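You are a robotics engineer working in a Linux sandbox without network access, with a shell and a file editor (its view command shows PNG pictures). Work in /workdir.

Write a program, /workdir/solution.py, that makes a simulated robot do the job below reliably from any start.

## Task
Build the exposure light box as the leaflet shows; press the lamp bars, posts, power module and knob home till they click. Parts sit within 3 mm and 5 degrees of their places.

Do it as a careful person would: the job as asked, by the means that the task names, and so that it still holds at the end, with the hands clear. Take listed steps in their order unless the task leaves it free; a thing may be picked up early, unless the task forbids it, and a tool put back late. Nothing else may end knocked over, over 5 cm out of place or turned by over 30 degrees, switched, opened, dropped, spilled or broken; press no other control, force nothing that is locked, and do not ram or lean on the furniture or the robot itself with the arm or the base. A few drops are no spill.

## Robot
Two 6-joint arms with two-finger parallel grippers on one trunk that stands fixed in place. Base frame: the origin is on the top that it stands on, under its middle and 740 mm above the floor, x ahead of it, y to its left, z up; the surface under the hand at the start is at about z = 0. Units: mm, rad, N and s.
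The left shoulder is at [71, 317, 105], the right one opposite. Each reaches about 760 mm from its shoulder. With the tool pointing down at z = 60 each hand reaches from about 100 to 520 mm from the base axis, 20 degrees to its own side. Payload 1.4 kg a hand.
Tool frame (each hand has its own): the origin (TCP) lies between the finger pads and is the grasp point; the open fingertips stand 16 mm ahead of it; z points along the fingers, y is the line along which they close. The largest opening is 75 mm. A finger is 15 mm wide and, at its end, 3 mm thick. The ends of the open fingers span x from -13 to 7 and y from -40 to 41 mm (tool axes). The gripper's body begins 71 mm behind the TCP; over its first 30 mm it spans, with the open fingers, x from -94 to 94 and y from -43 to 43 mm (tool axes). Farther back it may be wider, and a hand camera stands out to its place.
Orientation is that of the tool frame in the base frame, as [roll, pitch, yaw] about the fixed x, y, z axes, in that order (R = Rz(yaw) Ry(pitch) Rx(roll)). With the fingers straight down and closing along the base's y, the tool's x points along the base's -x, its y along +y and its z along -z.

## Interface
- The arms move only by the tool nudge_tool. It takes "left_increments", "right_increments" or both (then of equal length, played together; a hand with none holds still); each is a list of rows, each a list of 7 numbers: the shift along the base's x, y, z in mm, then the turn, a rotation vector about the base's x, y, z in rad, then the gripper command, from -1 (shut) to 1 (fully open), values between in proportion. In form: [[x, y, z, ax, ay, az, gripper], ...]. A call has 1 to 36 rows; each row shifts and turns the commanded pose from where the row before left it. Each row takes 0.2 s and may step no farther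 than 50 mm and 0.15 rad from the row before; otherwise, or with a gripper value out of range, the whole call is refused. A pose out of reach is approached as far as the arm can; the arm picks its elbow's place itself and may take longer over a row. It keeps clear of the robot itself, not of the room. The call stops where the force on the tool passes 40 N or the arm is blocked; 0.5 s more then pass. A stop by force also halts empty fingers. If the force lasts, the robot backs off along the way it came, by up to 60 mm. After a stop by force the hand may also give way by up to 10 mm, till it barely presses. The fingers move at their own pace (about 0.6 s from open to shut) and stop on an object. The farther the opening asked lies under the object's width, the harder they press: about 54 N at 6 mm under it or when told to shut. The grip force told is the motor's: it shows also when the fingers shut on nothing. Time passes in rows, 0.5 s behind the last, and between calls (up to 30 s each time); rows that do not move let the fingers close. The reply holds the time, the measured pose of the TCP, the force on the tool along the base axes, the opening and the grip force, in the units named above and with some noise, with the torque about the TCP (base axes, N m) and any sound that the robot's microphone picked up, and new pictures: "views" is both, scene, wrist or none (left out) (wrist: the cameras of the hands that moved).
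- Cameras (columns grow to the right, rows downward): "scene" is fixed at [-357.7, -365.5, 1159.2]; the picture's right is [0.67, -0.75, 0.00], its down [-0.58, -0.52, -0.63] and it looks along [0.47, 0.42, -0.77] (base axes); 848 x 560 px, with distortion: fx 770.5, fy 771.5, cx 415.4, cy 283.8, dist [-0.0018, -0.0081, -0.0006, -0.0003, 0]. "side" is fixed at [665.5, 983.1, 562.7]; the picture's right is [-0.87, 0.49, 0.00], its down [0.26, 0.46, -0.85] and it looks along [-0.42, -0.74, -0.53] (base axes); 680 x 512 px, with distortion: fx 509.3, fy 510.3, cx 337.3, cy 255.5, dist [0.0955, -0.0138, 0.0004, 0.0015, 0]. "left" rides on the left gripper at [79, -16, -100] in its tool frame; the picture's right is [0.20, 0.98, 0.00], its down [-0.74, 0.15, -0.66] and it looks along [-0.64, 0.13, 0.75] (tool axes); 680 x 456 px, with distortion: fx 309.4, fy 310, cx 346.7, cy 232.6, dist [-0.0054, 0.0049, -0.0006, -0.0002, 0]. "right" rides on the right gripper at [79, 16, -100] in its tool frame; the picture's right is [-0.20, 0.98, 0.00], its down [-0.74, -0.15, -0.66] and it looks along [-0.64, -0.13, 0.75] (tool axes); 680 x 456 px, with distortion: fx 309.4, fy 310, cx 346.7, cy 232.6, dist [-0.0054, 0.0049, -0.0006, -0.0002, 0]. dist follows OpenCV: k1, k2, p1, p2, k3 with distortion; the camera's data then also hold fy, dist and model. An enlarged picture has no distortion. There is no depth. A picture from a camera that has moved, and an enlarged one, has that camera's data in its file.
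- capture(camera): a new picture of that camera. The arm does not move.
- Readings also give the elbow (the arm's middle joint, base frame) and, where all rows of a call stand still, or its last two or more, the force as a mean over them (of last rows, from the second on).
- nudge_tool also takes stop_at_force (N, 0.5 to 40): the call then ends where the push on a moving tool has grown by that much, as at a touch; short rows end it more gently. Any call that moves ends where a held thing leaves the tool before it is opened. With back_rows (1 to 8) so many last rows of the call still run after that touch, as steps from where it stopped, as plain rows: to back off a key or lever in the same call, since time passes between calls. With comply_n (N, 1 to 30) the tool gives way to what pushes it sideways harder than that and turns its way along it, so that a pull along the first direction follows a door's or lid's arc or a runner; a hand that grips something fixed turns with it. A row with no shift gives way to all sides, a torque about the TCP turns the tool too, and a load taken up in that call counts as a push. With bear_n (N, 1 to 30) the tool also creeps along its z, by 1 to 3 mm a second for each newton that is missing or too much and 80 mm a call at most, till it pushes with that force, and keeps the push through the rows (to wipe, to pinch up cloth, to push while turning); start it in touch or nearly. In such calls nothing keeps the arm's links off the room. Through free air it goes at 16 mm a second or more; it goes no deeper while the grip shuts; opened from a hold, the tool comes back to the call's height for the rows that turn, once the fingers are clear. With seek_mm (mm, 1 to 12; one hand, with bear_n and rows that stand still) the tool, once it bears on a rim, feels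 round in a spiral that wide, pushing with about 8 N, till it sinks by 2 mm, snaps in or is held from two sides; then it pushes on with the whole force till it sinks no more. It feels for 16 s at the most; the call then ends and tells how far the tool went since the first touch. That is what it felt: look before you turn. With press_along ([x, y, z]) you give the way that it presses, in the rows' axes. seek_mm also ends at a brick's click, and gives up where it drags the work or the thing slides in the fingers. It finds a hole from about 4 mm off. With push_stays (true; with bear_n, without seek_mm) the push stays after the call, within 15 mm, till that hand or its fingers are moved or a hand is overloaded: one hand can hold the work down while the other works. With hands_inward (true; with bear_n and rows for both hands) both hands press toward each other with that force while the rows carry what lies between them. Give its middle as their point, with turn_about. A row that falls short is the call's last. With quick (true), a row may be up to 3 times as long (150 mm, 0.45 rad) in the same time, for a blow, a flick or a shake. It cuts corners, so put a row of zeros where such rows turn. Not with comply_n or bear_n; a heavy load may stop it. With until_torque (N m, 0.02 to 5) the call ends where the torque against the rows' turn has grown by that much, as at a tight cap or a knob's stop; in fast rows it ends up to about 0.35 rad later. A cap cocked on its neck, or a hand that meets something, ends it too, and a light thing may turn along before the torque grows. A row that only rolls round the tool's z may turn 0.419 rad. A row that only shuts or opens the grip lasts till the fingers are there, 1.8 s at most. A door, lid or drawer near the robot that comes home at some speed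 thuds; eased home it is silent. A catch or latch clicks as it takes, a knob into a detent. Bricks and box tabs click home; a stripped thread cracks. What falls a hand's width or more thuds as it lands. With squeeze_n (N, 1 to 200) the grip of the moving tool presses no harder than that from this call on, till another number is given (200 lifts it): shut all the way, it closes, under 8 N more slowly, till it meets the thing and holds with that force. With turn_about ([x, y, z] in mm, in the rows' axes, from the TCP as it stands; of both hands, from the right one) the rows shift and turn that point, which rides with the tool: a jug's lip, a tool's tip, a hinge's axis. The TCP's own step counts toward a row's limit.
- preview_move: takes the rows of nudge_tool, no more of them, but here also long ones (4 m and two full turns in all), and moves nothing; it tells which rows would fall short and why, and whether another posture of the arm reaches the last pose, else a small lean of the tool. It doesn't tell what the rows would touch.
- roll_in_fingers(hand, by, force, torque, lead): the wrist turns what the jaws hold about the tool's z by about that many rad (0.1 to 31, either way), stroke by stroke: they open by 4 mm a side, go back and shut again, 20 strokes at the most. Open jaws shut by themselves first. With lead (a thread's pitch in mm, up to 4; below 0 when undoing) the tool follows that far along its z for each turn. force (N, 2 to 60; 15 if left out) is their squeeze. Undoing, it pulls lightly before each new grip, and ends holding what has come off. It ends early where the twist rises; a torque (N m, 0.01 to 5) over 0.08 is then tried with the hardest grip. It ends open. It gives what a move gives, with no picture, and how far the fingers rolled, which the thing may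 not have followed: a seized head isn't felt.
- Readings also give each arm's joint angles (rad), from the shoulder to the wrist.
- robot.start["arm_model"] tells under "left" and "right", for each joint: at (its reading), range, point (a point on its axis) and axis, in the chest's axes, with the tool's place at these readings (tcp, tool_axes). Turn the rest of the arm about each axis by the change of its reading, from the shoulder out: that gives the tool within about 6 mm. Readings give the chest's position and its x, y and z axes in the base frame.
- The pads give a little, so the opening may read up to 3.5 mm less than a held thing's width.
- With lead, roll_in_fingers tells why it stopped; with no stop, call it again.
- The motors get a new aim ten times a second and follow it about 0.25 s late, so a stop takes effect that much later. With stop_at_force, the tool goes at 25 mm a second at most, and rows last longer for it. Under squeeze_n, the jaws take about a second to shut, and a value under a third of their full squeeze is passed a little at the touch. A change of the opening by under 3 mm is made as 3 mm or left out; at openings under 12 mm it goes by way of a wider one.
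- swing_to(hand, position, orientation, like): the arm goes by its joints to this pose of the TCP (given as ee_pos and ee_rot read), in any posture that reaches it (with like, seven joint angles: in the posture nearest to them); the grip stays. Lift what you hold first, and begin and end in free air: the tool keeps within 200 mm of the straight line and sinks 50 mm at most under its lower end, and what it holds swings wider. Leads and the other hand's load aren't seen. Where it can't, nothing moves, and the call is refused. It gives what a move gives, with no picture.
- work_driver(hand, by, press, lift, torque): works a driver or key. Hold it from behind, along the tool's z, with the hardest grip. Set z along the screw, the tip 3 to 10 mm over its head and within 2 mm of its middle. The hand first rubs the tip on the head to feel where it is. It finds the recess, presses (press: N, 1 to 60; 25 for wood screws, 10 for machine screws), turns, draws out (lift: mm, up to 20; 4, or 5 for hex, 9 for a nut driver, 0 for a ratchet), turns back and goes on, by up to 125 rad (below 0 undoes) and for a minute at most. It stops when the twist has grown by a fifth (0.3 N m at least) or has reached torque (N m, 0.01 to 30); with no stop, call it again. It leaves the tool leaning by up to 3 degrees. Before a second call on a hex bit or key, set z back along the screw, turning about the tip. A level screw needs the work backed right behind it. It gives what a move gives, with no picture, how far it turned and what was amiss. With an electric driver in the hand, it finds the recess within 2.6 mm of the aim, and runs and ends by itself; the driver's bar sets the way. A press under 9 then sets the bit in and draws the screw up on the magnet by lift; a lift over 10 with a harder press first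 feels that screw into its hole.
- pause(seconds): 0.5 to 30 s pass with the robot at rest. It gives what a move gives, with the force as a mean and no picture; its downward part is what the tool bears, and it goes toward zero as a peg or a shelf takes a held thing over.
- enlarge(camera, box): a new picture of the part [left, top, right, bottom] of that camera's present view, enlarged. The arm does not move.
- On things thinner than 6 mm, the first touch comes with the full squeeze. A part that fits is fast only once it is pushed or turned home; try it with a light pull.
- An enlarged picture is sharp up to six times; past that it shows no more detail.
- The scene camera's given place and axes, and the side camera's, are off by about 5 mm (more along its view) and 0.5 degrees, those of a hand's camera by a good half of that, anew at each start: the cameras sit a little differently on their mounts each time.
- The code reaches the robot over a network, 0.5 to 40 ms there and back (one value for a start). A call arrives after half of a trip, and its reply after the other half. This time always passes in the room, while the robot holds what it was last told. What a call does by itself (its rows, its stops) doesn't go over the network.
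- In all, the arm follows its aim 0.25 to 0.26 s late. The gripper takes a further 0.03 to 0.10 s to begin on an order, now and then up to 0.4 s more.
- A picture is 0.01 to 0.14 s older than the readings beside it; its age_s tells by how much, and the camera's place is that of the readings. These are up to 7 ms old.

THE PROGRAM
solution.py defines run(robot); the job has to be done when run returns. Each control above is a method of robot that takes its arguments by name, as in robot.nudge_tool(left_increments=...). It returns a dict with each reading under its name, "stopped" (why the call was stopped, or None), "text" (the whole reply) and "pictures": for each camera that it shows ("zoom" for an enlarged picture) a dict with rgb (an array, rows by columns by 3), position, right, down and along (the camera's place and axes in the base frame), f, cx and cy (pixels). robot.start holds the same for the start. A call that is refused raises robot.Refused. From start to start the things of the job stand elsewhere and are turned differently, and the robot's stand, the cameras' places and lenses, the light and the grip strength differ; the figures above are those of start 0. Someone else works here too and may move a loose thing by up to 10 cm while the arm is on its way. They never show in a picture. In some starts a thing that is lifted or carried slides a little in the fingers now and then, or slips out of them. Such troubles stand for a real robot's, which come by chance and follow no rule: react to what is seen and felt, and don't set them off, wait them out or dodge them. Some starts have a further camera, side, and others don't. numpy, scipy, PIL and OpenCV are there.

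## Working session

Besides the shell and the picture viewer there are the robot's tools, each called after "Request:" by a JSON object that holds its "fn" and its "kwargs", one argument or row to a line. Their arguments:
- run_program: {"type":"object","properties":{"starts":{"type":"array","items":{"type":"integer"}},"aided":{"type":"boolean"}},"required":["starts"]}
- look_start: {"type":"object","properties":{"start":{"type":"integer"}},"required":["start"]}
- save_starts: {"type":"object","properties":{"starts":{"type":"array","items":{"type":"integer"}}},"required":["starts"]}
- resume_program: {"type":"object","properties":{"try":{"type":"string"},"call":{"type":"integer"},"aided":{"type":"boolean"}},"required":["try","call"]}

Start 0 reads:
t: 0.0
left_ee_pos: [214.2, 616.9, 111.6]
left_ee_rot: [3.131, -0.007, -3.138]
left_ft_force: [-0.8, 0.1, -0.3]
left_ft_torque: [0.02, 0.0, 0.02]
left_opening: 75.1
left_finger_force: 0.0
left_joint angles: [-1.007, 0.389, 0.0, 1.41, 1.335, 1.581, -1.004]
left_elbow: [124.1, 401.9, 348.8]
right_ee_pos: [397.7, -297.0, 119.3]
right_ee_rot: [3.138, -0.03, -3.14]
right_ft_force: [0.6, 0.1, -0.5]
right_ft_torque: [-0.03, 0.0, -0.02]
right_opening: 75.1
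right_finger_force: 0.1
right_joint angles: [0.007, 0.461, 0.0, 1.285, 1.428, 1.567, 0.005]
right_elbow: [197.0, -298.9, 341.8]
chest position: [-0.0, 0.1, 104.9]
chest axes: [[1.0, 0.0, 0.0], [0.0, 1.0, 0.0], [0.0, 0.0, 1.0]]
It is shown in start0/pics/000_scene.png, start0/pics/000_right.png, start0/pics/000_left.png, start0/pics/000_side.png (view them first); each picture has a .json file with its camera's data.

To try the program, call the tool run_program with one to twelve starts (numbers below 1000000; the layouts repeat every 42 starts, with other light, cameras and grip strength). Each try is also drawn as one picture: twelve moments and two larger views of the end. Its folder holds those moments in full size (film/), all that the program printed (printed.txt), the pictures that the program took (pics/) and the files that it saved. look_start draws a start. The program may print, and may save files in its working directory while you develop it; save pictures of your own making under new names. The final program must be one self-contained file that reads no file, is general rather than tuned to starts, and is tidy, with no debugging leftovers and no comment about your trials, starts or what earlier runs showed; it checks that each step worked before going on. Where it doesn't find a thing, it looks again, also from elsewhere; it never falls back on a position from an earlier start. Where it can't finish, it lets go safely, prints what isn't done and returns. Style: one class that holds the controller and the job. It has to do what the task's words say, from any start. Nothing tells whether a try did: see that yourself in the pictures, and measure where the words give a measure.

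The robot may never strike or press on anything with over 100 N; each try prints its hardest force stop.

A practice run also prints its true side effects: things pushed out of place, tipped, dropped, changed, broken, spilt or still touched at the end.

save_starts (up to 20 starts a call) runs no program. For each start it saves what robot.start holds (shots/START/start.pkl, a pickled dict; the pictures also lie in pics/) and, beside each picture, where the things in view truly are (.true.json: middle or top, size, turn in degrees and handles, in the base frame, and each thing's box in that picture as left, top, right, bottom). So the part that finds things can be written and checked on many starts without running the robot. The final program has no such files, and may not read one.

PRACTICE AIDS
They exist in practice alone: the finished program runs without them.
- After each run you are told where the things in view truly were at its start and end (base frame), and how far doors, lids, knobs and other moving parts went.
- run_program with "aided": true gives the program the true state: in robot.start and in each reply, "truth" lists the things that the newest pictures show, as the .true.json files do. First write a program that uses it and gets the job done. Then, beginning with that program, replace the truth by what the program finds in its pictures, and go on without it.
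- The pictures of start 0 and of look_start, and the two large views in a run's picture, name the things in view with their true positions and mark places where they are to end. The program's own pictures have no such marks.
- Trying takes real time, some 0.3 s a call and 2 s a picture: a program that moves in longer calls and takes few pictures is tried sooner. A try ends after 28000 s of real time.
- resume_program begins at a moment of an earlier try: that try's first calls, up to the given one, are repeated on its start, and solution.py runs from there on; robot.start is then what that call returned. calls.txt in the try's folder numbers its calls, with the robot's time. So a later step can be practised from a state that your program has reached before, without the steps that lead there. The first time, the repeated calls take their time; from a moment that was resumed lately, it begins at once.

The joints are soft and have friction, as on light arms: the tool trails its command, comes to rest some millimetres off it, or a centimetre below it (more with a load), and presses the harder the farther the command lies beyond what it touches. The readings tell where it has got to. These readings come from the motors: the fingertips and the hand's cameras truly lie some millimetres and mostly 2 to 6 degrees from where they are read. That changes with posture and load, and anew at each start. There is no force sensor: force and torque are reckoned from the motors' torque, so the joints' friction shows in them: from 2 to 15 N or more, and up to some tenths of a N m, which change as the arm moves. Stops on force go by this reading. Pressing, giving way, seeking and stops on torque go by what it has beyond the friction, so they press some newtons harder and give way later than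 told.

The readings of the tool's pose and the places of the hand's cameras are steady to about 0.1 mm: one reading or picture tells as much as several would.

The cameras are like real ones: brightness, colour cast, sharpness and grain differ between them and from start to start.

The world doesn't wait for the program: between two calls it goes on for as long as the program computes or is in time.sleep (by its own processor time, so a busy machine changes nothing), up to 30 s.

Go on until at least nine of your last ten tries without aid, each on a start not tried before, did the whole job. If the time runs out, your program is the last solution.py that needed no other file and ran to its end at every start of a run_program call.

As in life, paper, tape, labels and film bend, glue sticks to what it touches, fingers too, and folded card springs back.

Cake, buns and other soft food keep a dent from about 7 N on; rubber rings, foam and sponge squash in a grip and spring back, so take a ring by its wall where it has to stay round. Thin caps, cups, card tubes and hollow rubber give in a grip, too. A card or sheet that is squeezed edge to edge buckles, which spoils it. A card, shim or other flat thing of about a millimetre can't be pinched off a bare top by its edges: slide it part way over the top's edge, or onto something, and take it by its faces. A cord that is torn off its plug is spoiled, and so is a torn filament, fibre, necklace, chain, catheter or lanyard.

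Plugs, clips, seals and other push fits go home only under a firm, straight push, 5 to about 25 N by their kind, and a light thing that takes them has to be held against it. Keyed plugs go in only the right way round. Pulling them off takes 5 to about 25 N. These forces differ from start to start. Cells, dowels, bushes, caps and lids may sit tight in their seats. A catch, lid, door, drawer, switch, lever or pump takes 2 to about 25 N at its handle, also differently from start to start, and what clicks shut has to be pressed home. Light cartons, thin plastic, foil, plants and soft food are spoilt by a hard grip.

```bash
cd /workdir; ls -laR . | head -50; cat start0/pics/*.json; nproc; free -g; python3 -c "import cv2, numpy, scipy; print(cv2.__version__, numpy.__version__, scipy.__version__)"
```

```text
.:
total 16
drwxr-xr-x  4 agent agent 4096 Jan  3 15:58 .
drwxr-xr-x 22 root  root  4096 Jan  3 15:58 ..
drwxr-xr-x  2 agent agent 4096 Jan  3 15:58 pics
drwxr-xr-x  3 agent agent 4096 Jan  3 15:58 start0

./pics:
total 8
drwxr-xr-x 2 agent agent 4096 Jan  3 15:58 .
drwxr-xr-x 4 agent agent 4096 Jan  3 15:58 ..

./start0:
total 12
drwxr-xr-x 3 agent agent 4096 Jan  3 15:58 .
drwxr-xr-x 4 agent agent 4096 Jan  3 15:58 ..
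drwxr-xr-x 2 agent agent 4096 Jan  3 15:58 pics

./start0/pics:
total 1948
drwxr-xr-x 2 agent agent   4096 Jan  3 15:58 .
drwxr-xr-x 3 agent agent   4096 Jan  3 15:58 ..
-rw-r--r-- 1 agent agent    272 Jan  1  1970 000_left.json
-rw-r--r-- 1 agent agent 424419 Jan  1  1970 000_left.png
-rw-r--r-- 1 agent agent    278 Jan  1  1970 000_right.json
-rw-r--r-- 1 agent agent 320717 Jan  1  1970 000_right.png
-rw-r--r-- 1 agent agent    278 Jan  1  1970 000_scene.json
-rw-r--r-- 1 agent agent 687097 Jan  1  1970 000_scene.png
-rw-r--r-- 1 agent agent    272 Jan  1  1970 000_side.json
-rw-r--r-- 1 agent agent 531237 Jan  1  1970 000_side.png
{"position": [136.0, 599.4, 211.7], "right": [-0.2069, 0.9783, 0.012], "down": [0.7423, 0.149, 0.6533], "along": [0.6373, 0.1441, -0.757], "f": 309.4, "cx": 346.7, "cy": 232.6, "fy": 310.0, "dist": [-0.0054, 0.0049, -0.0006, -0.0002, 0], "model": "radial", "age_s": 0.124}{"position": [322.0, -282.0, 221.1], "right": [0.2018, 0.9794, -0.0023], "down": [0.7586, -0.1548, 0.6328], "along": [0.6195, -0.1294, -0.7743], "f": 309.4, "cx": 346.7, "cy": 232.6, "fy": 310.0, "dist": [-0.0054, 0.0049, -0.0006, -0.0002, 0], "model": "radial", "age_s": 0.105}{"position": [-357.7, -365.5, 1159.2], "right": [0.667, -0.7451, 0.0], "down": [-0.5758, -0.5154, -0.6347], "along": [0.4729, 0.4233, -0.7728], "f": 770.5, "cx": 415.4, "cy": 283.8, "fy": 771.5, "dist": [-0.0018, -0.0081, -0.0006, -0.0003, 0], "model": "radial", "age_s": 0.132}{"position": [665.5, 983.1, 562.7], "right": [-0.8713, 0.4908, 0.0], "down": [0.2604, 0.4624, -0.8476], "along": [-0.416, -0.7385, -0.5307], "f": 509.3, "cx": 337.3, "cy": 255.5, "fy": 510.3, "dist": [0.0955, -0.0138, 0.0004, 0.0015, 0], "model": "radial", "age_s": 0.122}2
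               total        used        free      shared  buff/cache   available
Mem:               3           0           3           0           0           3
Swap:              0           0           0
4.12.0 2.3.5 1.16.1
```

View /workdir/start0/pics/000_scene.png

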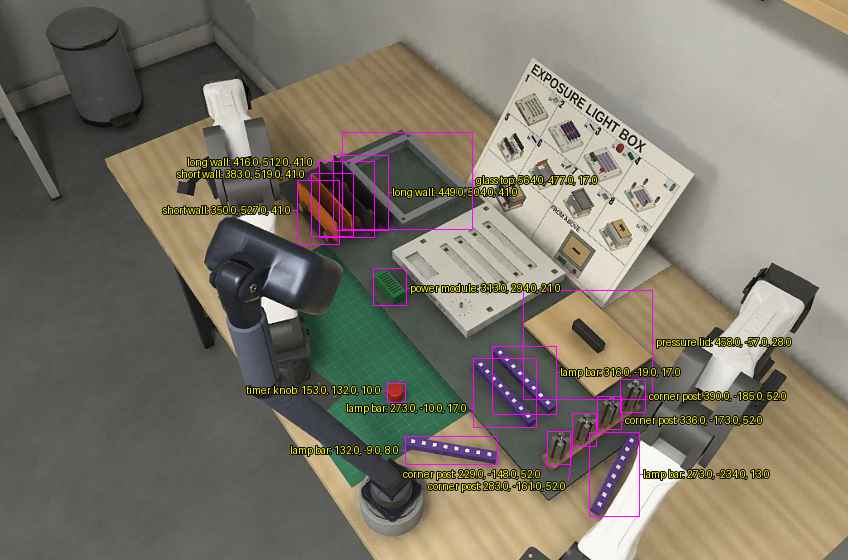

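View /workdir/start0/pics/000_right.png

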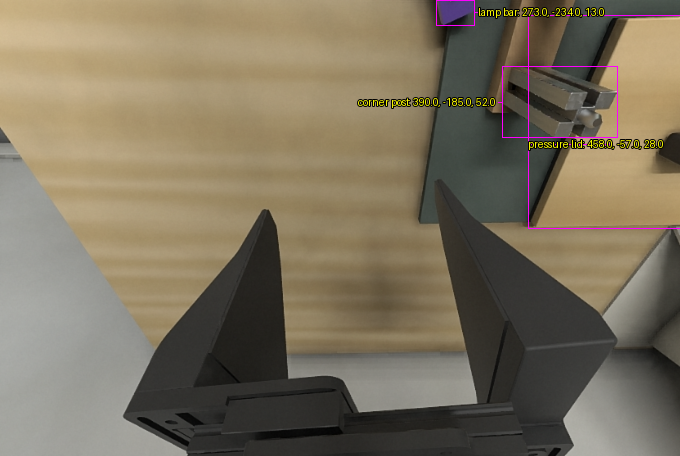

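View /workdir/start0/pics/000_left.png

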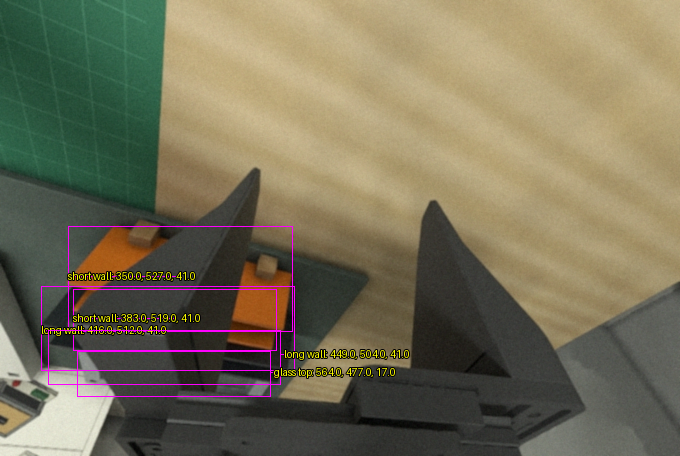

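View /workdir/start0/pics/000_side.png

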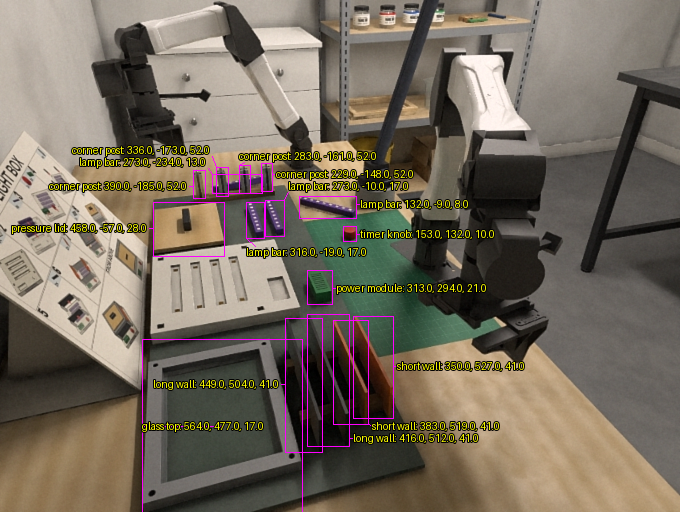

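```bash
cd /workdir; cat > solution.py <<'EOF'
import numpy as np, pickle
def run(robot):
    print(robot.start.keys())
    for k,v in robot.start.items():
        if k not in ('pictures',): print(k, v)
    print([m for m in dir(robot) if not m.startswith('_')])
    r = robot.enlarge(camera='scene', box=[460,50,700,310])
    print(r.keys(), r['text'])
    for k,p in r['pictures'].items(): print(k, {a:(b if a!='rgb' else b.shape) for a,b in p.items()})
    for b in ([490,70,610,170],[570,110,690,210],[470,130,590,230],[540,180,660,290],[385,190,575,345],[530,370,660,480],[285,120,480,250]):
        r = robot.enlarge(camera='scene', box=b)
    for b in ([140,230,310,345],[180,155,290,210],[280,300,400,460],[130,330,310,512],[290,215,370,310]):
        r = robot.enlarge(camera='side', box=b)
EOF
```

```text
(no output)
```

Request:
{"fn": "run_program", "kwargs": {
  "starts": [0],
  "aided": true
}}

```text
start 0: the program ran to its end; ended at 0 s after 13 calls; force stops 0; side effects: none; picture: runs/001_start0/film.png
truly, at the start (base frame, mm): short wall middle [350.0, 527.0, 41.0], turned -103.0 degrees; short wall middle [383.0, 519.0, 41.0], turned -103.0 degrees; long wall middle [416.0, 512.0, 41.0], turned -103.0 degrees; long wall middle [449.0, 504.0, 41.0], turned -103.0 degrees; glass top middle [564.0, 477.0, 17.0], turned -103.0 degrees; pressure lid middle [458.0, -57.0, 28.0], turned -103.0 degrees; lamp bar middle [132.0, -9.0, 8.0], turned 121.0 degrees; lamp bar middle [273.0, -10.0, 17.0], turned -103.0 degrees; lamp bar middle [316.0, -19.0, 17.0], turned -103.0 degrees; lamp bar middle [273.0, -234.0, 13.0], turned 9.0 degrees; corner post middle [229.0, -148.0, 52.0], turned -103.0 degrees; corner post middle [283.0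, -161.0, 52.0], turned -103.0 degrees; corner post middle [336.0, -173.0, 52.0], turned -103.0 degrees; corner post middle [390.0, -185.0, 52.0], turned -103.0 degrees; power module middle [313.0, 294.0, 21.0], turned -103.0 degrees; timer knob middle [153.0, 132.0, 10.0], turned 31.0 degrees
truly, at the end (base frame, mm): short wall middle [350.0, 527.0, 41.0], turned -103.0 degrees; short wall middle [383.0, 519.0, 41.0], turned -103.0 degrees; long wall middle [416.0, 512.0, 41.0], turned -103.0 degrees; long wall middle [449.0, 504.0, 41.0], turned -103.0 degrees; glass top middle [564.0, 477.0, 17.0], turned -103.0 degrees; pressure lid middle [458.0, -57.0, 28.0], turned -103.0 degrees; lamp bar middle [132.0, -9.0, 8.0], turned 121.0 degrees; lamp bar middle [273.0, -10.0, 17.0], turned -103.0 degrees; lamp bar middle [316.0, -19.0, 17.0], turned -103.0 degrees; lamp bar middle [273.0, -234.0, 13.0], turned 9.0 degrees; corner post middle [229.0, -148.0, 52.0], turned -103.0 degrees; corner post middle [283.0, -161.0, 52.0], turned -103.0 degrees; corner post middle [336.0, -173.0, 52.0], turned -103.0 degrees; corner post middle [390.0, -185.0, 52.0], turned -103.0 degrees; power module middle [313.0, 294.0, 21.0], turned -103.0 degrees; timer knob middle [153.0, 132.0, 10.0], turned 31.0 degrees
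_z': [11.0, 92.0]}, {'name': 'corner post', 'centre': [336.0, -173.0, 52.0], 'size': [20.0, 20.0, 81.0], 'yaw': -103.0, 'tilt': 0, 'foot_top_z': [11.0, 92.0]}, {'name': 'corner post', 'centre': [390.0, -185.0, 52.0], 'size': [20.0, 20.0, 81.0], 'yaw': -103.0, 'tilt': 0, 'foot_top_z': [11.0, 92.0]}, {'name': 'power module', 'centre': [313.0, 294.0, 21.0], 'size': [70.0, 28.0, 24.0], 'yaw': -103.0, 'tilt': 0, 'foot_top_z': [9.0, 33.0]}, {'name': 'timer knob', 'centre': [153.0, 132.0, 10.0], 'size': [30.0, 30.0, 20.0], 'yaw': 31.0, 'tilt': 0, 'foot_top_z': [0.0, 20.0]}]
arm_model {'left': {'at': [-1.00793, 0.39008, 0.0, 1.4111, 1.335, 1.58162, -1.00391], 'range': [[-2.58309, 3.01942], [-1.53589, 2.05949], [0.0, 0.0], [0.03491, 3.05433], [-1.53589, 1.53589], [0.03491, 3.10669], [-2.05949, 2.05949]], 'point': [[60.0, 300.0, -40.9], [70.7, 316.9, 0.0], [70.7, 316.9, 0.0], [124.3, 401.8, 244.2], [258.9, 615.1, 246.7], [280.1, 648.9, 172.9], [258.8, 615.8, 137.4]], 'axis': [[0.0, 0.0, -1.0], [-0.8457, 0.5336, 0.0], [0.0, 0.0, 0.0], [-0.8457, 0.5336, 0.0], [-0.8457, 0.5336, 0.0], [0.5336, 0.8457, 0.0055], [0.0063, -0.0104, 0.9999]], 'slides': [False, False, False, False, False, False, False], 'tcp': [214.0, 617.0, 6.7], 'tool_axes': [[-1.0, -0.004, 0.0062], [-0.004, 0.9999, 0.0104], [-0.0063, 0.0104, -0.9999]]}, 'right': {'at': [0.00663, 0.46059, 0.0, 1.28421, 1.42698, 1.56696, 0.00541], 'range': [[-2.58309, 3.01942], [-1.53589, 2.05949], [0.0, 0.0], [0.03491, 3.05433], [-1.53589, 1.53589], [0.03491, 3.10669], [-2.05949, 2.05949]], 'point': [[60.0, -300.0, -40.9], [80.0, -299.8, 0.0], [80.0, -299.8, 0.0], [197.3, -299.1, 236.5], [449.0, -297.4, 253.2], [486.3, -297.2, 178.0], [445.7, -297.3, 143.9]], 'axis': [[0.0, 0.0, 1.0], [-0.0066, 1.0, 0.0], [0.0, 0.0, 0.0], [-0.0066, 1.0, 0.0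], [-0.0066, 1.0, 0.0], [-0.9995, -0.0066, 0.0302], [-0.0302, 0.0037, -0.9995]], 'slides': [False, False, False, False, False, False, False], 'tcp': [397.8, -296.9, 14.3], 'tool_axes': [[-0.9995, -0.0013, 0.0302], [-0.0011, 1.0, 0.0037], [-0.0302, 0.0037, -0.9995]]}}
['Refused', 'start']
dict_keys(['stopped', 'text', '2.18 times; it has an f, cx and cy of its own', 'truth', 'pictures']) 2.18 times; it has an f, cx and cy of its own
zoom {'position': array([-357.7, -365.5, 1159.2]), 'right': array([ 0.667 , -0.7451,  0.    ]), 'down': array([-0.5758, -0.5154, -0.6347]), 'along': array([ 0.4729,  0.4233, -0.7728]), 'f': 1676.4, 'cx': 65.5, 'cy': 508.1, 'age_s': 0.125, 'rgb': (565, 848, 3)}
```

Request:
{"fn": "save_starts", "kwargs": {
  "starts": [0,1,2,3,4,5,6,7,8,9,10,11,12,13,14,15,16,17,18,19]
}}

```text
shots/0: start.pkl, pics/000_scene.true.json, pics/000_right.true.json, pics/000_left.true.json, pics/000_side.true.json
shots/1: start.pkl, pics/000_scene.true.json, pics/000_right.true.json, pics/000_left.true.json, pics/000_side.true.json
shots/2: start.pkl, pics/000_scene.true.json, pics/000_right.true.json, pics/000_left.true.json, pics/000_side.true.json
shots/3: start.pkl, pics/000_scene.true.json, pics/000_right.true.json, pics/000_left.true.json, pics/000_side.true.json
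shots/4: start.pkl, pics/000_scene.true.json, pics/000_right.true.json, pics/000_left.true.json, pics/000_side.true.json
shots/5: start.pkl, pics/000_scene.true.json, pics/000_right.true.json, pics/000_left.true.json, pics/000_side.true.json
shots/6: start.pkl, pics/000_scene.true.json, pics/000_right.true.json, pics/000_left.true.json, pics/000_side.true.json
shots/7: start.pkl, pics/000_scene.true.json, pics/000_right.true.json, pics/000_left.true.json, pics/000_side.true.json
shots/8: start.pkl, pics/000_scene.true.json, pics/000_right.true.json, pics/000_left.true.json, pics/000_side.true.json
shots/9: start.pkl, pics/000_scene.true.json, pics/000_right.true.json, pics/000_left.true.json, pics/000_side.true.json
shots/10: start.pkl, pics/000_scene.true.json, pics/000_right.true.json, pics/000_left.true.json, pics/000_side.true.json
shots/11: start.pkl, pics/000_scene.true.json, pics/000_right.true.json, pics/000_left.true.json, pics/000_side.true.json
shots/12: start.pkl, pics/000_scene.true.json, pics/000_right.true.json, pics/000_left.true.json, pics/000_side.true.json
shots/13: start.pkl, pics/000_scene.true.json, pics/000_right.true.json, pics/000_left.true.json, pics/000_side.true.json
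shots/14: start.pkl, pics/000_scene.true.json, pics/000_right.true.json, pics/000_left.true.json, pics/000_side.true.json
shots/15: start.pkl, pics/000_scene.true.json, pics/000_right.true.json, pics/000_left.true.json, pics/000_side.true.json
shots/16: start.pkl, pics/000_scene.true.json, pics/000_right.true.json, pics/000_left.true.json, pics/000_side.true.json
shots/17: start.pkl, pics/000_scene.true.json, pics/000_right.true.json, pics/000_left.true.json, pics/000_side.true.json
shots/18: start.pkl, pics/000_scene.true.json, pics/000_right.true.json, pics/000_left.true.json, pics/000_side.true.json
shots/19: start.pkl, pics/000_scene.true.json, pics/000_right.true.json, pics/000_left.true.json, pics/000_side.true.json
```

```bash
cd /workdir; ls -R runs/001_start0 shots/0 | head -80; cat runs/001_start0/printed.txt | head -c 6000; cat shots/0/pics/000_scene.true.json
```

```text
runs/001_start0:
calls.txt
film
film.png
pics
printed.txt
solution.py

runs/001_start0/film:
00_0s.png
01_0s.png
02_0s.png
03_0s.png
04_0s.png
05_0s.png
06_0s.png
07_0s.png
08_0s.png
09_0s.png
10_0s.png
11_0s.png

runs/001_start0/pics:
000_left.json
000_left.png
000_right.json
000_right.png
000_scene.json
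000_scene.png
000_side.json
000_side.png
001_zoom.json
001_zoom.png
002_zoom.json
002_zoom.png
003_zoom.json
003_zoom.png
004_zoom.json
004_zoom.png
005_zoom.json
005_zoom.png
006_zoom.json
006_zoom.png
007_zoom.json
007_zoom.png
008_zoom.json
008_zoom.png
009_zoom.json
009_zoom.png
010_zoom.json
010_zoom.png
011_zoom.json
011_zoom.png
012_zoom.json
012_zoom.png
013_zoom.json
013_zoom.png

shots/0:
pics
start.pkl

shots/0/pics:
000_left.json
000_left.png
000_left.true.json
000_right.json
000_right.png
000_right.true.json
000_scene.json
000_scene.png
000_scene.true.json
000_side.json
000_side.png
000_side.true.json
dict_keys(['stopped', 'text', 't', 'left_ee_pos', 'left_ee_rot', 'left_ft_force', 'left_ft_torque', 'left_opening', 'left_finger_force', 'left_joint angles', 'left_elbow', 'right_ee_pos', 'right_ee_rot', 'right_ft_force', 'right_ft_torque', 'right_opening', 'right_finger_force', 'right_joint angles', 'right_elbow', 'chest position', 'chest axes', 'truth', 'pictures', 'arm_model'])
stopped None
text t: 0.0
left_ee_pos: [214.2, 616.9, 111.6]
left_ee_rot: [3.131, -0.007, -3.138]
left_ft_force: [-0.8, 0.1, -0.3]
left_ft_torque: [0.02, 0.0, 0.02]
left_opening: 75.1
left_finger_force: 0.0
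left_joint angles: [-1.007, 0.389, 0.0, 1.41, 1.335, 1.581, -1.004]
left_elbow: [124.1, 401.9, 348.8]
right_ee_pos: [397.7, -297.0, 119.3]
right_ee_rot: [3.138, -0.03, -3.14]
right_ft_force: [0.6, 0.1, -0.5]
right_ft_torque: [-0.03, 0.0, -0.02]
right_opening: 75.1
right_finger_force: 0.1
right_joint angles: [0.007, 0.461, 0.0, 1.285, 1.428, 1.567, 0.005]
right_elbow: [197.0, -298.9, 341.8]
chest position: [-0.0, 0.1, 104.9]
chest axes: [[1.0, 0.0, 0.0], [0.0, 1.0, 0.0], [0.0, 0.0, 1.0]]
t 0.0
left_ee_pos [214.2, 616.9, 111.6]
left_ee_rot [3.131, -0.007, -3.138]
left_ft_force [-0.8, 0.1, -0.3]
left_ft_torque [0.02, 0.0, 0.02]
left_opening 75.1
left_finger_force 0.0
left_joint angles [-1.007, 0.389, 0.0, 1.41, 1.335, 1.581, -1.004]
left_elbow [124.1, 401.9, 348.8]
right_ee_pos [397.7, -297.0, 119.3]
right_ee_rot [3.138, -0.03, -3.14]
right_ft_force [0.6, 0.1, -0.5]
right_ft_torque [-0.03, 0.0, -0.02]
right_opening 75.1
right_finger_force 0.1
right_joint angles [0.007, 0.461, 0.0, 1.285, 1.428, 1.567, 0.005]
right_elbow [197.0, -298.9, 341.8]
chest position [-0.0, 0.1, 104.9]
chest axes [[1.0, 0.0, 0.0], [0.0, 1.0, 0.0], [0.0, 0.0, 1.0]]
truth [{'name': 'short wall', 'centre': [350.0, 527.0, 41.0], 'size': [150.0, 4.0, 59.0], 'yaw': -103.0, 'tilt': 0, 'foot_top_z': [11.0, 70.0]}, {'name': 'short wall', 'centre': [383.0, 519.0, 41.0], 'size': [150.0, 4.0, 59.0], 'yaw': -103.0, 'tilt': 0, 'foot_top_z': [11.0, 70.0]}, {'name': 'long wall', 'centre': [416.0, 512.0, 41.0], 'size': [200.0, 4.0, 59.0], 'yaw': -103.0, 'tilt': 0, 'foot_top_z': [11.0, 70.0]}, {'name': 'long wall', 'centre': [449.0, 504.0, 41.0], 'size': [200.0, 4.0, 59.0], 'yaw': -103.0, 'tilt': 0, 'foot_top_z': [11.0, 70.0]}, {'name': 'glass top', 'centre': [564.0, 477.0, 17.0], 'size': [230.0, 180.0, 16.0], 'yaw':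 -103.0, 'tilt': 0, 'foot_top_z': [9.0, 25.0]}, {'name': 'pressure lid', 'centre': [458.0, -57.0, 28.0], 'size': [189.0, 139.0, 38.0], 'yaw': -103.0, 'tilt': 0, 'foot_top_z': [9.0, 47.0]}, {'name': 'lamp bar', 'centre': [132.0, -9.0, 8.0], 'size': [150.0, 16.0, 16.0], 'yaw': 121.0, 'tilt': 0, 'foot_top_z': [0.0, 16.0]}, {'name': 'lamp bar', 'centre': [273.0, -10.0, 17.0], 'size': [150.0, 16.0, 16.0], 'yaw': -103.0, 'tilt': 0, 'foot_top_z': [9.0, 25.0]}, {'name': 'lamp bar', 'centre': [316.0, -19.0, 17.0], 'size': [150.0, 16.0, 16.0], 'yaw': -103.0, 'tilt': 0, 'foot_top_z': [9.0, 25.0]}, {'name': 'lamp bar', 'centre': [273.0, -234.0, 13.0], 'size': [150.0, 16.0, 16.0], 'yaw': 9.0, 'tilt': 8, 'foot_top_z': [0.0, 26.0]}, {'name': 'corner post', 'centre': [229.0, -148.0, 52.0], 'size': [20.0, 20.0, 81.0], 'yaw': -103.0, 'tilt': 0, 'foot_top_z': [11.0, 92.0]}, {'name': 'corner post', 'centre': [283.0, -161.0, 52.0], 'size': [20.0, 20.0, 81.0], 'yaw': -103.0, 'tilt': 0, 'foot_top_z': [11.0, 92.0]}, {'name': 'corner post', 'centre': [336.0, -173.0, 52.0], 'size': [20.0, 20.0, 81.0], 'yaw': -103.0, 'tilt': 0, 'foot_top_z': [11.0, 92.0]}, {'name': 'corner post', 'centre': [390.0, -185.0, 52.0], 'size': [20.0, 20.0, 81.0], 'yaw': -103.0, 'tilt': 0, 'foot_top_z': [11.0, 92.0]}, {'name': 'power module', 'centre': [313.0, 294.0, 21.0], 'size': [70.0, 28.0, 24.0], 'yaw': -103.0, 'tilt': 0, 'foot_top_z': [9.0, 33.0]}, {'name': 'timer knob', 'centre': [153.0, 132.0, 10.0], 'size': [30.0, 30.0, 20.0], 'yaw': 31.0, 'tilt': 0, 'foot_top_z': [0.0, 20.0]}]
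arm_model {'left': {'at': [-1.00793, 0.39008, 0.0, 1.4111, 1.335, 1.58162, -1.00391], 'range': [[-2.58309, 3.01942], [-1.53589, 2.05949], [0.0, 0.0], [0.03491, 3.05433], [-1.53589, 1.53589], [0.03491, 3.10669], [-2.05949, 2.05949]], 'point': [[60.0, 300.0, -40.9], [70.7, 316.9, 0.0], [70.7, 316.9, 0.0], [124.3, 401.8, 244.2], [258.9, 615.1, 246.7], [280.1, 648.9, 172.9], [258.8, 615.8, 137.4]], 'axis': [[0.0, 0.0, -1.0], [-0.8457, 0.5336, 0.0], [0.0, 0.0, 0.0], [-0.8457, 0.5336, 0.0], [-0.8457, 0.5336, 0.0], [0.5336, 0.8457, 0.0055], [0.0063, -0.0104, 0.9999]], 'slides': [False, False, False, False, False, False, False], 'tcp': [214.0, 617.0, 6.7], 'tool_axes': [[-1.0, -0.004, 0.0062], [-0.004, 0.9999, 0.0104], [-0.0063, 0.0104, -0.9999]]}, 'right': {'at': [0.00663, 0.46059, 0.0, 1.28421, 1.42698, 1.56696, 0.00541], 'range': [[-2.58309, 3.01942], [-1.53589, 2.05949], [0.0, 0.0], [0.03491, 3.05433], [-1.53589, 1.53589], [0.03491, 3.10669], [-2.05949, 2.05949]], 'point': [[60.0, -300.0, -40.9], [80.0, -299.8, 0.0], [80.0, -299.8, 0.0], [197.3, -299.1, 236.5], [449.0, -297.4, 253.2], [486.3, -297.2, 178.0], [445.7, -297.3, 143.9]], 'axis': [[0.0, 0.0, 1.0], [-0.0066, 1.0, 0.0], [0.0, 0.0, 0.0], [-0.0066, 1.0, 0.0], [-0.0066, 1.0, 0.0], [-0.9995, -0.0066, 0.0302], [-0.0302, 0.0037, -0.9995]], 'slides': [False, False, False, False, False, False, False], 'tcp': [397.8, -296.9, 14.3], 'tool_axes': [[-0.9995, -0.0013, 0.0302], [-0.0011, 1.0, 0.0037], [-0.0302, 0.0037, -0.9995]]}}
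['Refused', 'start']
dict_keys(['stopped', 'text', '2.18 times; it has an f, cx and cy of its own', 'truth', 'pictures']) 2.18 times; it has an f, cx and cy of its own
zoom {'position': array([-357.7, -365.5, 1159.2]), 'right': array([ 0.667 , -0.7451,  0.    ]), 'down': array([-0.5758, -0.5154, -0.6347]), 'along': array([ 0.4729,  0.4233, -0.7728]), 'f': 1676.4, 'cx': 65.5, 'cy': 508.1, 'age_s': 0.125, 'rgb': (565, 848, 3)}
{"time_s": 0.0, "things": [{"name": "short wall", "centre": [350.0, 527.0, 41.0], "size": [150.0, 4.0, 59.0], "yaw": -103.0, "tilt": 0, "foot_top_z": [11.0, 70.0], "box": [297, 180, 339, 244]}, {"name": "short wall", "centre": [383.0, 519.0, 41.0], "size": [150.0, 4.0, 59.0], "yaw": -103.0, "tilt": 0, "foot_top_z": [11.0, 70.0], "box": [311, 173, 353, 236]}, {"name": "long wall", "centre": [416.0, 512.0, 41.0], "size": [200.0, 4.0, 59.0], "yaw": -103.0, "tilt": 0, "foot_top_z": [11.0, 70.0], "box": [319, 161, 374, 237]}, {"name": "long wall", "centre": [449.0, 504.0, 41.0], "size": [200.0, 4.0, 59.0], "yaw": -103.0, "tilt": 0, "foot_top_z": [11.0, 70.0], "box": [333, 155, 388, 230]}, {"name": "glass top", "centre": [564.0, 477.0, 17.0], "size": [230.0, 180.0, 16.0], "yaw": -103.0, "tilt": 0, "foot_top_z": [9.0, 25.0], "box": [342, 132, 472, 229]}, {"name": "pressure lid", "centre": [458.0, -57.0, 28.0], "size": [189.0, 139.0, 38.0], "yaw": -103.0, "tilt": 0, "foot_top_z": [9.0, 47.0], "box": [523, 290, 652, 399]}, {"name": "lamp bar", "centre": [132.0, -9.0, 8.0], "size": [150.0, 16.0, 16.0], "yaw": 121.0, "tilt": 0, "foot_top_z": [0.0, 16.0], "box": [405, 436, 497, 464]}, {"name": "lamp bar", "centre": [273.0, -10.0, 17.0], "size": [150.0, 16.0, 16.0], "yaw": -103.0, "tilt": 0, "foot_top_z": [9.0, 25.0], "box": [473, 358, 536, 427]}, {"name": "lamp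 bar", "centre": [316.0, -19.0, 17.0], "size": [150.0, 16.0, 16.0], "yaw": -103.0, "tilt": 0, "foot_top_z": [9.0, 25.0], "box": [492, 346, 556, 414]}, {"name": "lamp bar", "centre": [273.0, -234.0, 13.0], "size": [150.0, 16.0, 16.0], "yaw": 9.0, "tilt": 8, "foot_top_z": [0.0, 26.0], "box": [589, 432, 639, 516]}, {"name": "corner post", "centre": [229.0, -148.0, 52.0], "size": [20.0, 20.0, 81.0], "yaw": -103.0, "tilt": 0, "foot_top_z": [11.0, 92.0], "box": [547, 431, 570, 464]}, {"name": "corner post", "centre": [283.0, -161.0, 52.0], "size": [20.0, 20.0, 81.0], "yaw": -103.0, "tilt": 0, "foot_top_z": [11.0, 92.0], "box": [572, 413, 596, 446]}, {"name": "corner post", "centre": [336.0, -173.0, 52.0], "size": [20.0, 20.0, 81.0], "yaw": -103.0, "tilt": 0, "foot_top_z": [11.0, 92.0], "box": [597, 396, 621, 429]}, {"name": "corner post", "centre": [390.0, -185.0, 52.0], "size": [20.0, 20.0, 81.0], "yaw": -103.0, "tilt": 0, "foot_top_z": [11.0, 92.0], "box": [620, 379, 645, 412]}, {"name": "power module", "centre": [313.0, 294.0, 21.0], "size": [70.0, 28.0, 24.0], "yaw": -103.0, "tilt": 0, "foot_top_z": [9.0, 33.0], "box": [373, 268, 406, 305]}, {"name": "timer knob", "centre": [153.0, 132.0, 10.0], "size": [30.0, 30.0, 20.0], "yaw": 31.0, "tilt": 0, "foot_top_z": [0.0, 20.0], "box": [387, 383, 405, 402]}]}
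```

View /workdir/runs/001_start0/pics/001_zoom.png

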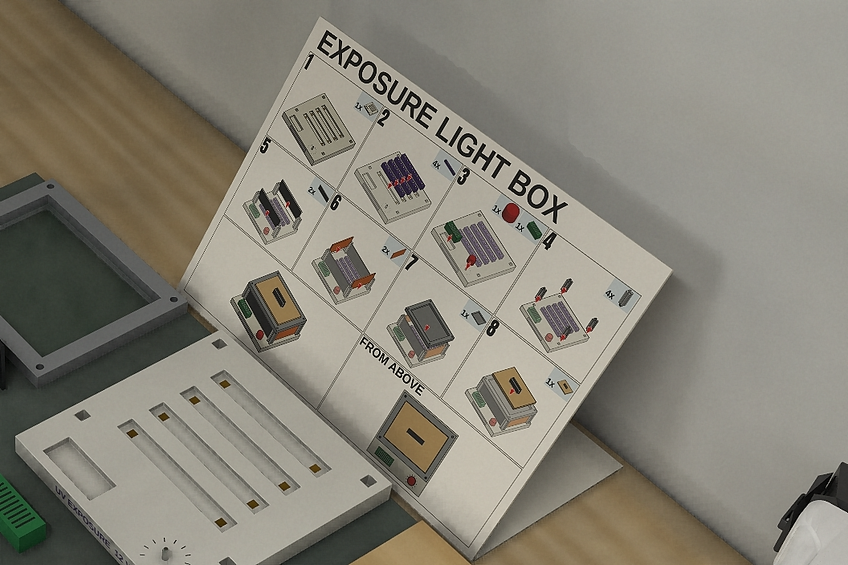

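View /workdir/runs/001_start0/pics/002_zoom.png

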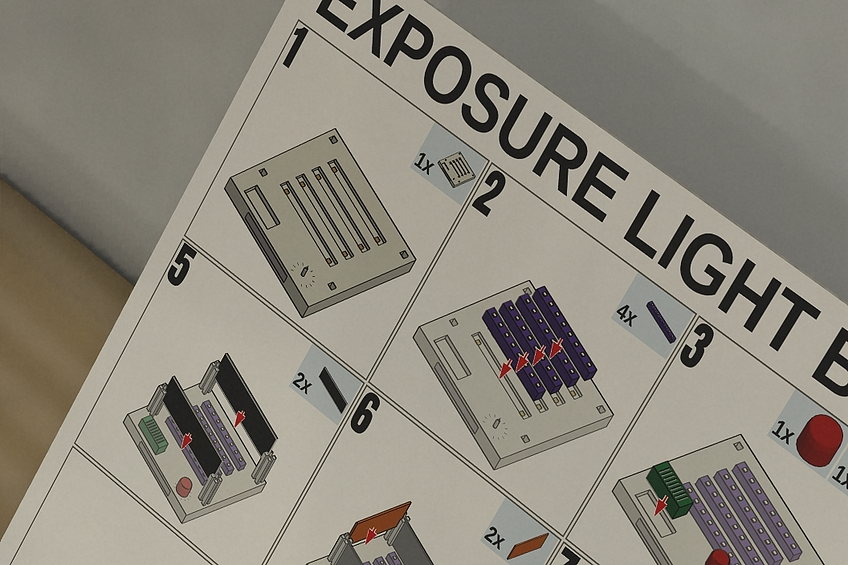

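View /workdir/runs/001_start0/pics/003_zoom.png

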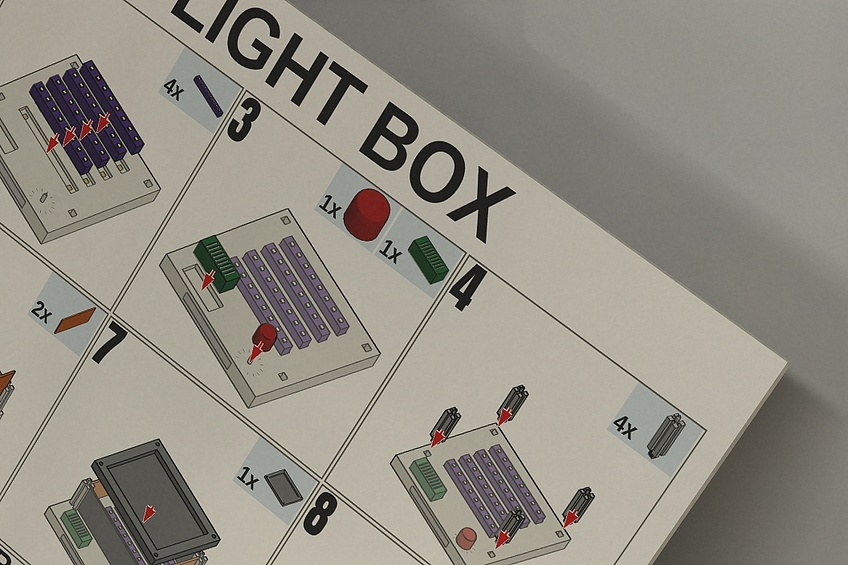

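View /workdir/runs/001_start0/pics/004_zoom.png

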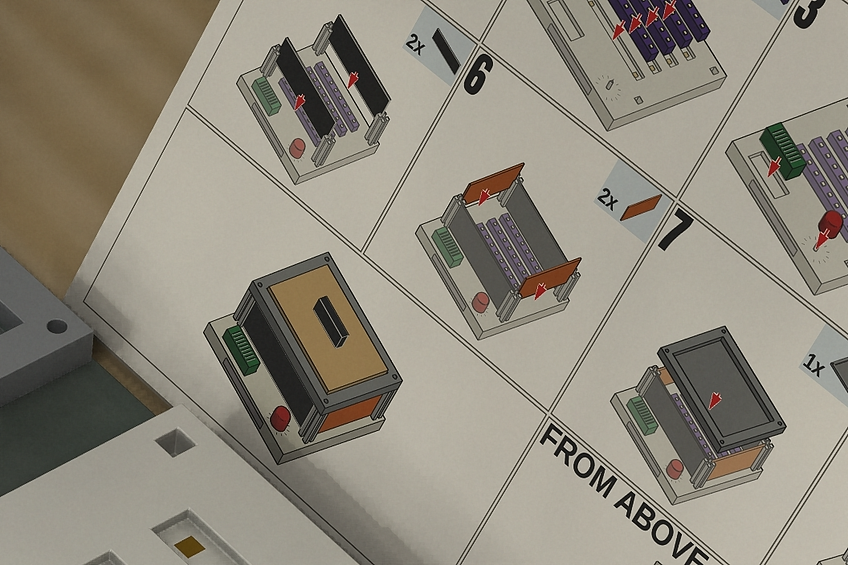

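View /workdir/runs/001_start0/pics/005_zoom.png

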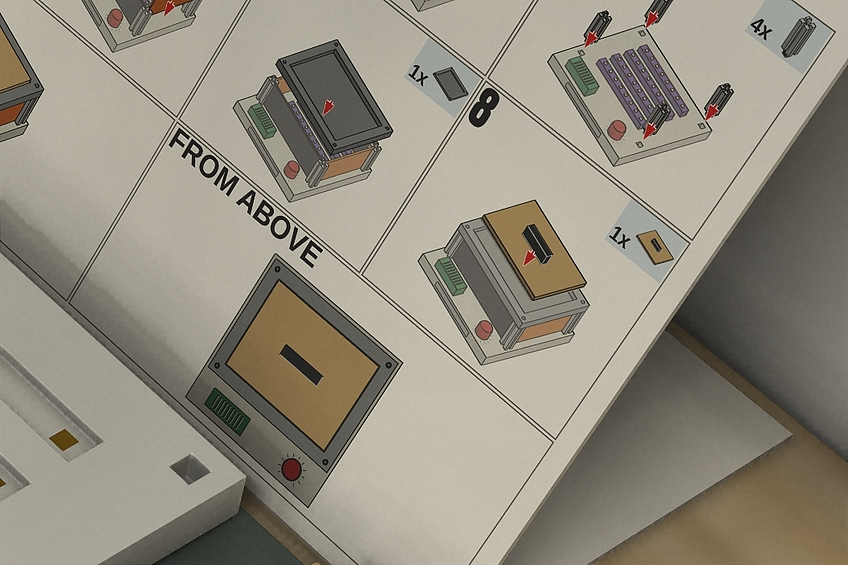

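View /workdir/runs/001_start0/pics/006_zoom.png

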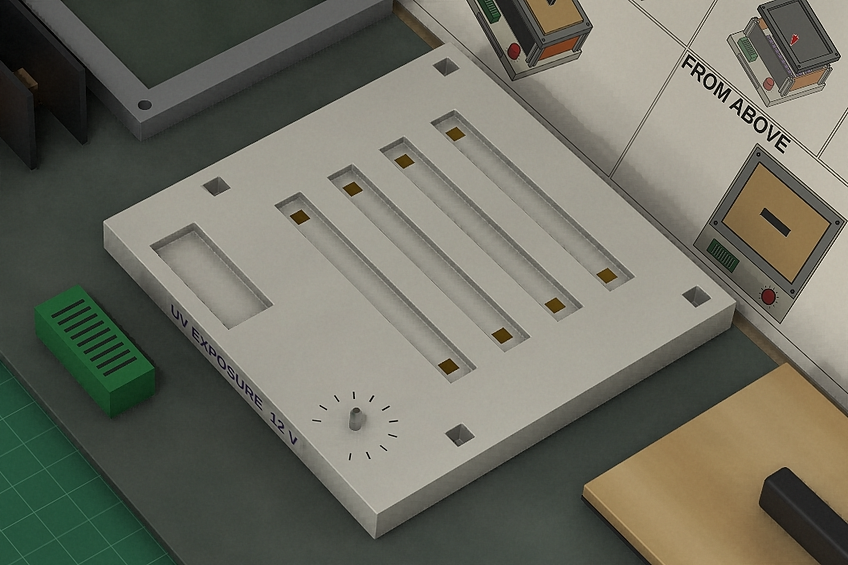

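View /workdir/runs/001_start0/pics/007_zoom.png

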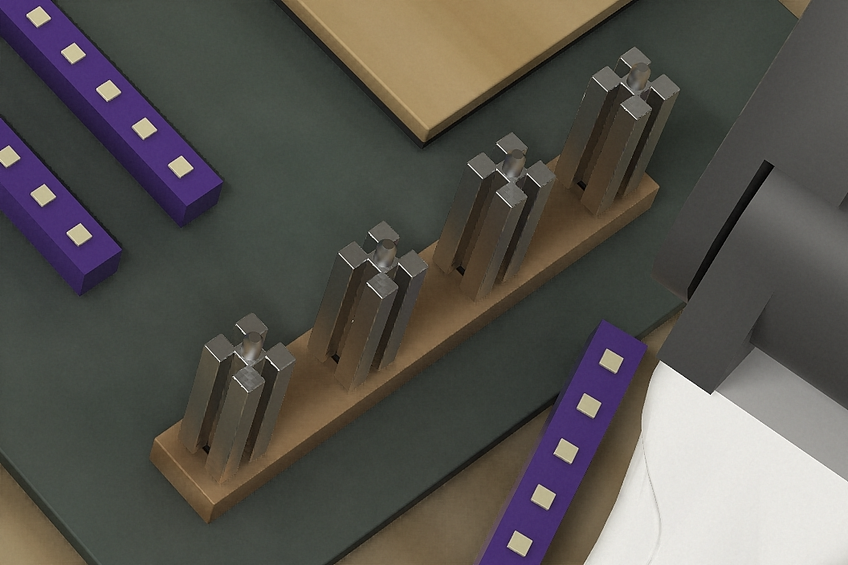

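View /workdir/runs/001_start0/pics/008_zoom.png

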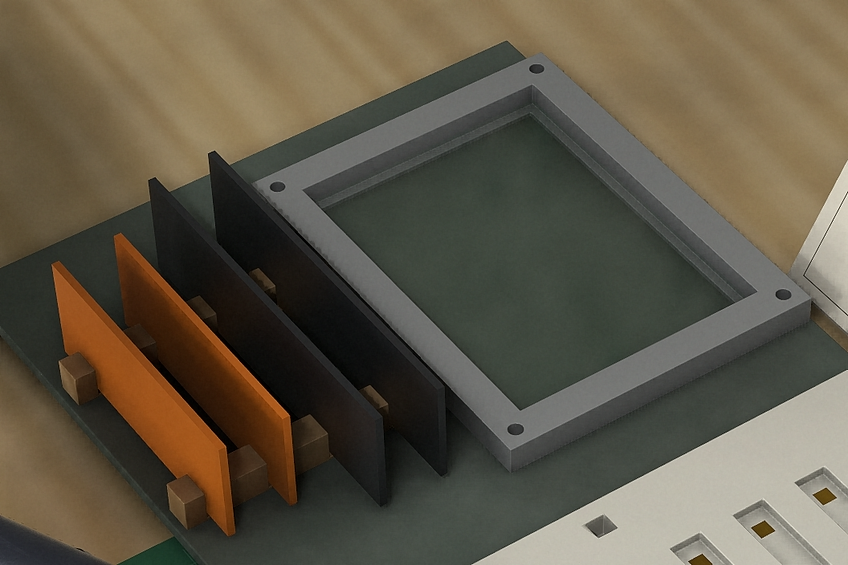

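View /workdir/runs/001_start0/pics/010_zoom.png

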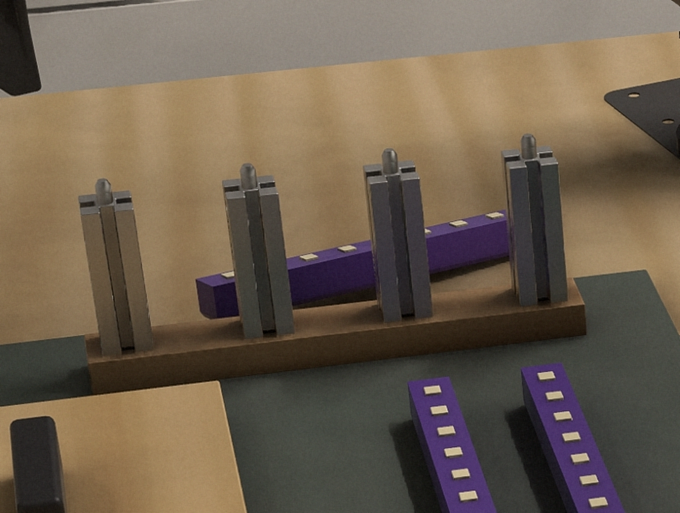

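View /workdir/runs/001_start0/pics/011_zoom.png

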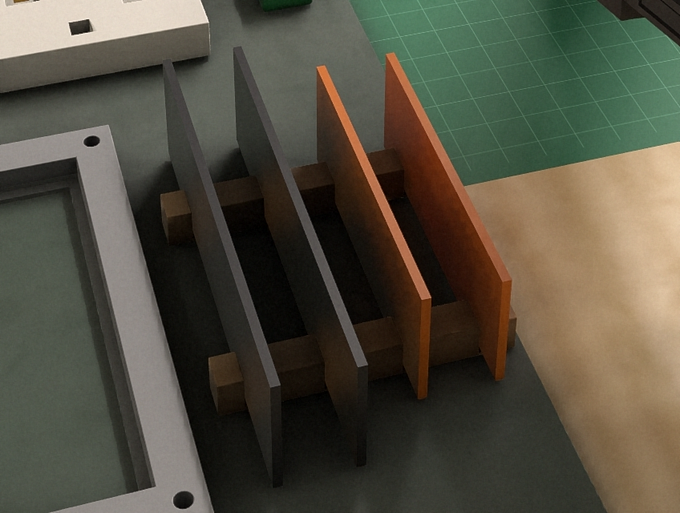

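View /workdir/runs/001_start0/pics/012_zoom.png

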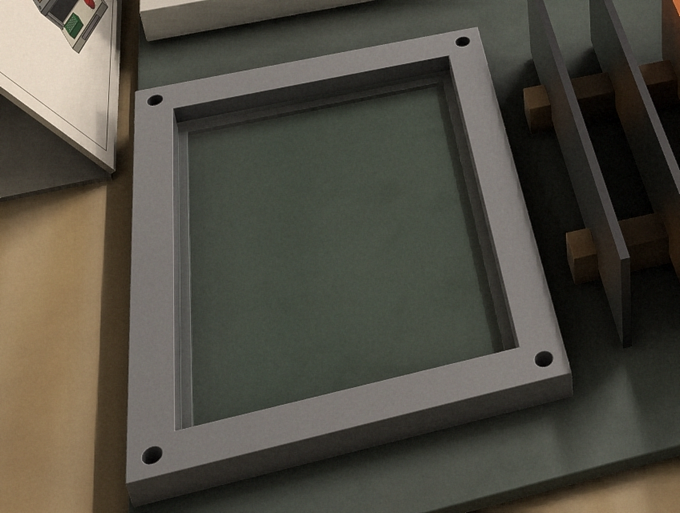

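Request:
{"fn": "save_starts", "kwargs": {
  "starts": [20,21,22,23,24,25,26,27,28,29]
}}

```text
shots/20: start.pkl, pics/000_scene.true.json, pics/000_right.true.json, pics/000_left.true.json, pics/000_side.true.json
shots/21: start.pkl, pics/000_scene.true.json, pics/000_right.true.json, pics/000_left.true.json, pics/000_side.true.json
shots/22: start.pkl, pics/000_scene.true.json, pics/000_right.true.json, pics/000_left.true.json, pics/000_side.true.json
shots/23: start.pkl, pics/000_scene.true.json, pics/000_right.true.json, pics/000_left.true.json, pics/000_side.true.json
shots/24: start.pkl, pics/000_scene.true.json, pics/000_right.true.json, pics/000_left.true.json, pics/000_side.true.json
shots/25: start.pkl, pics/000_scene.true.json, pics/000_right.true.json, pics/000_left.true.json, pics/000_side.true.json
shots/26: start.pkl, pics/000_scene.true.json, pics/000_right.true.json, pics/000_left.true.json, pics/000_side.true.json
shots/27: start.pkl, pics/000_scene.true.json, pics/000_right.true.json, pics/000_left.true.json, pics/000_side.true.json
shots/28: start.pkl, pics/000_scene.true.json, pics/000_right.true.json, pics/000_left.true.json, pics/000_side.true.json
shots/29: start.pkl, pics/000_scene.true.json, pics/000_right.true.json, pics/000_left.true.json, pics/000_side.true.json
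```

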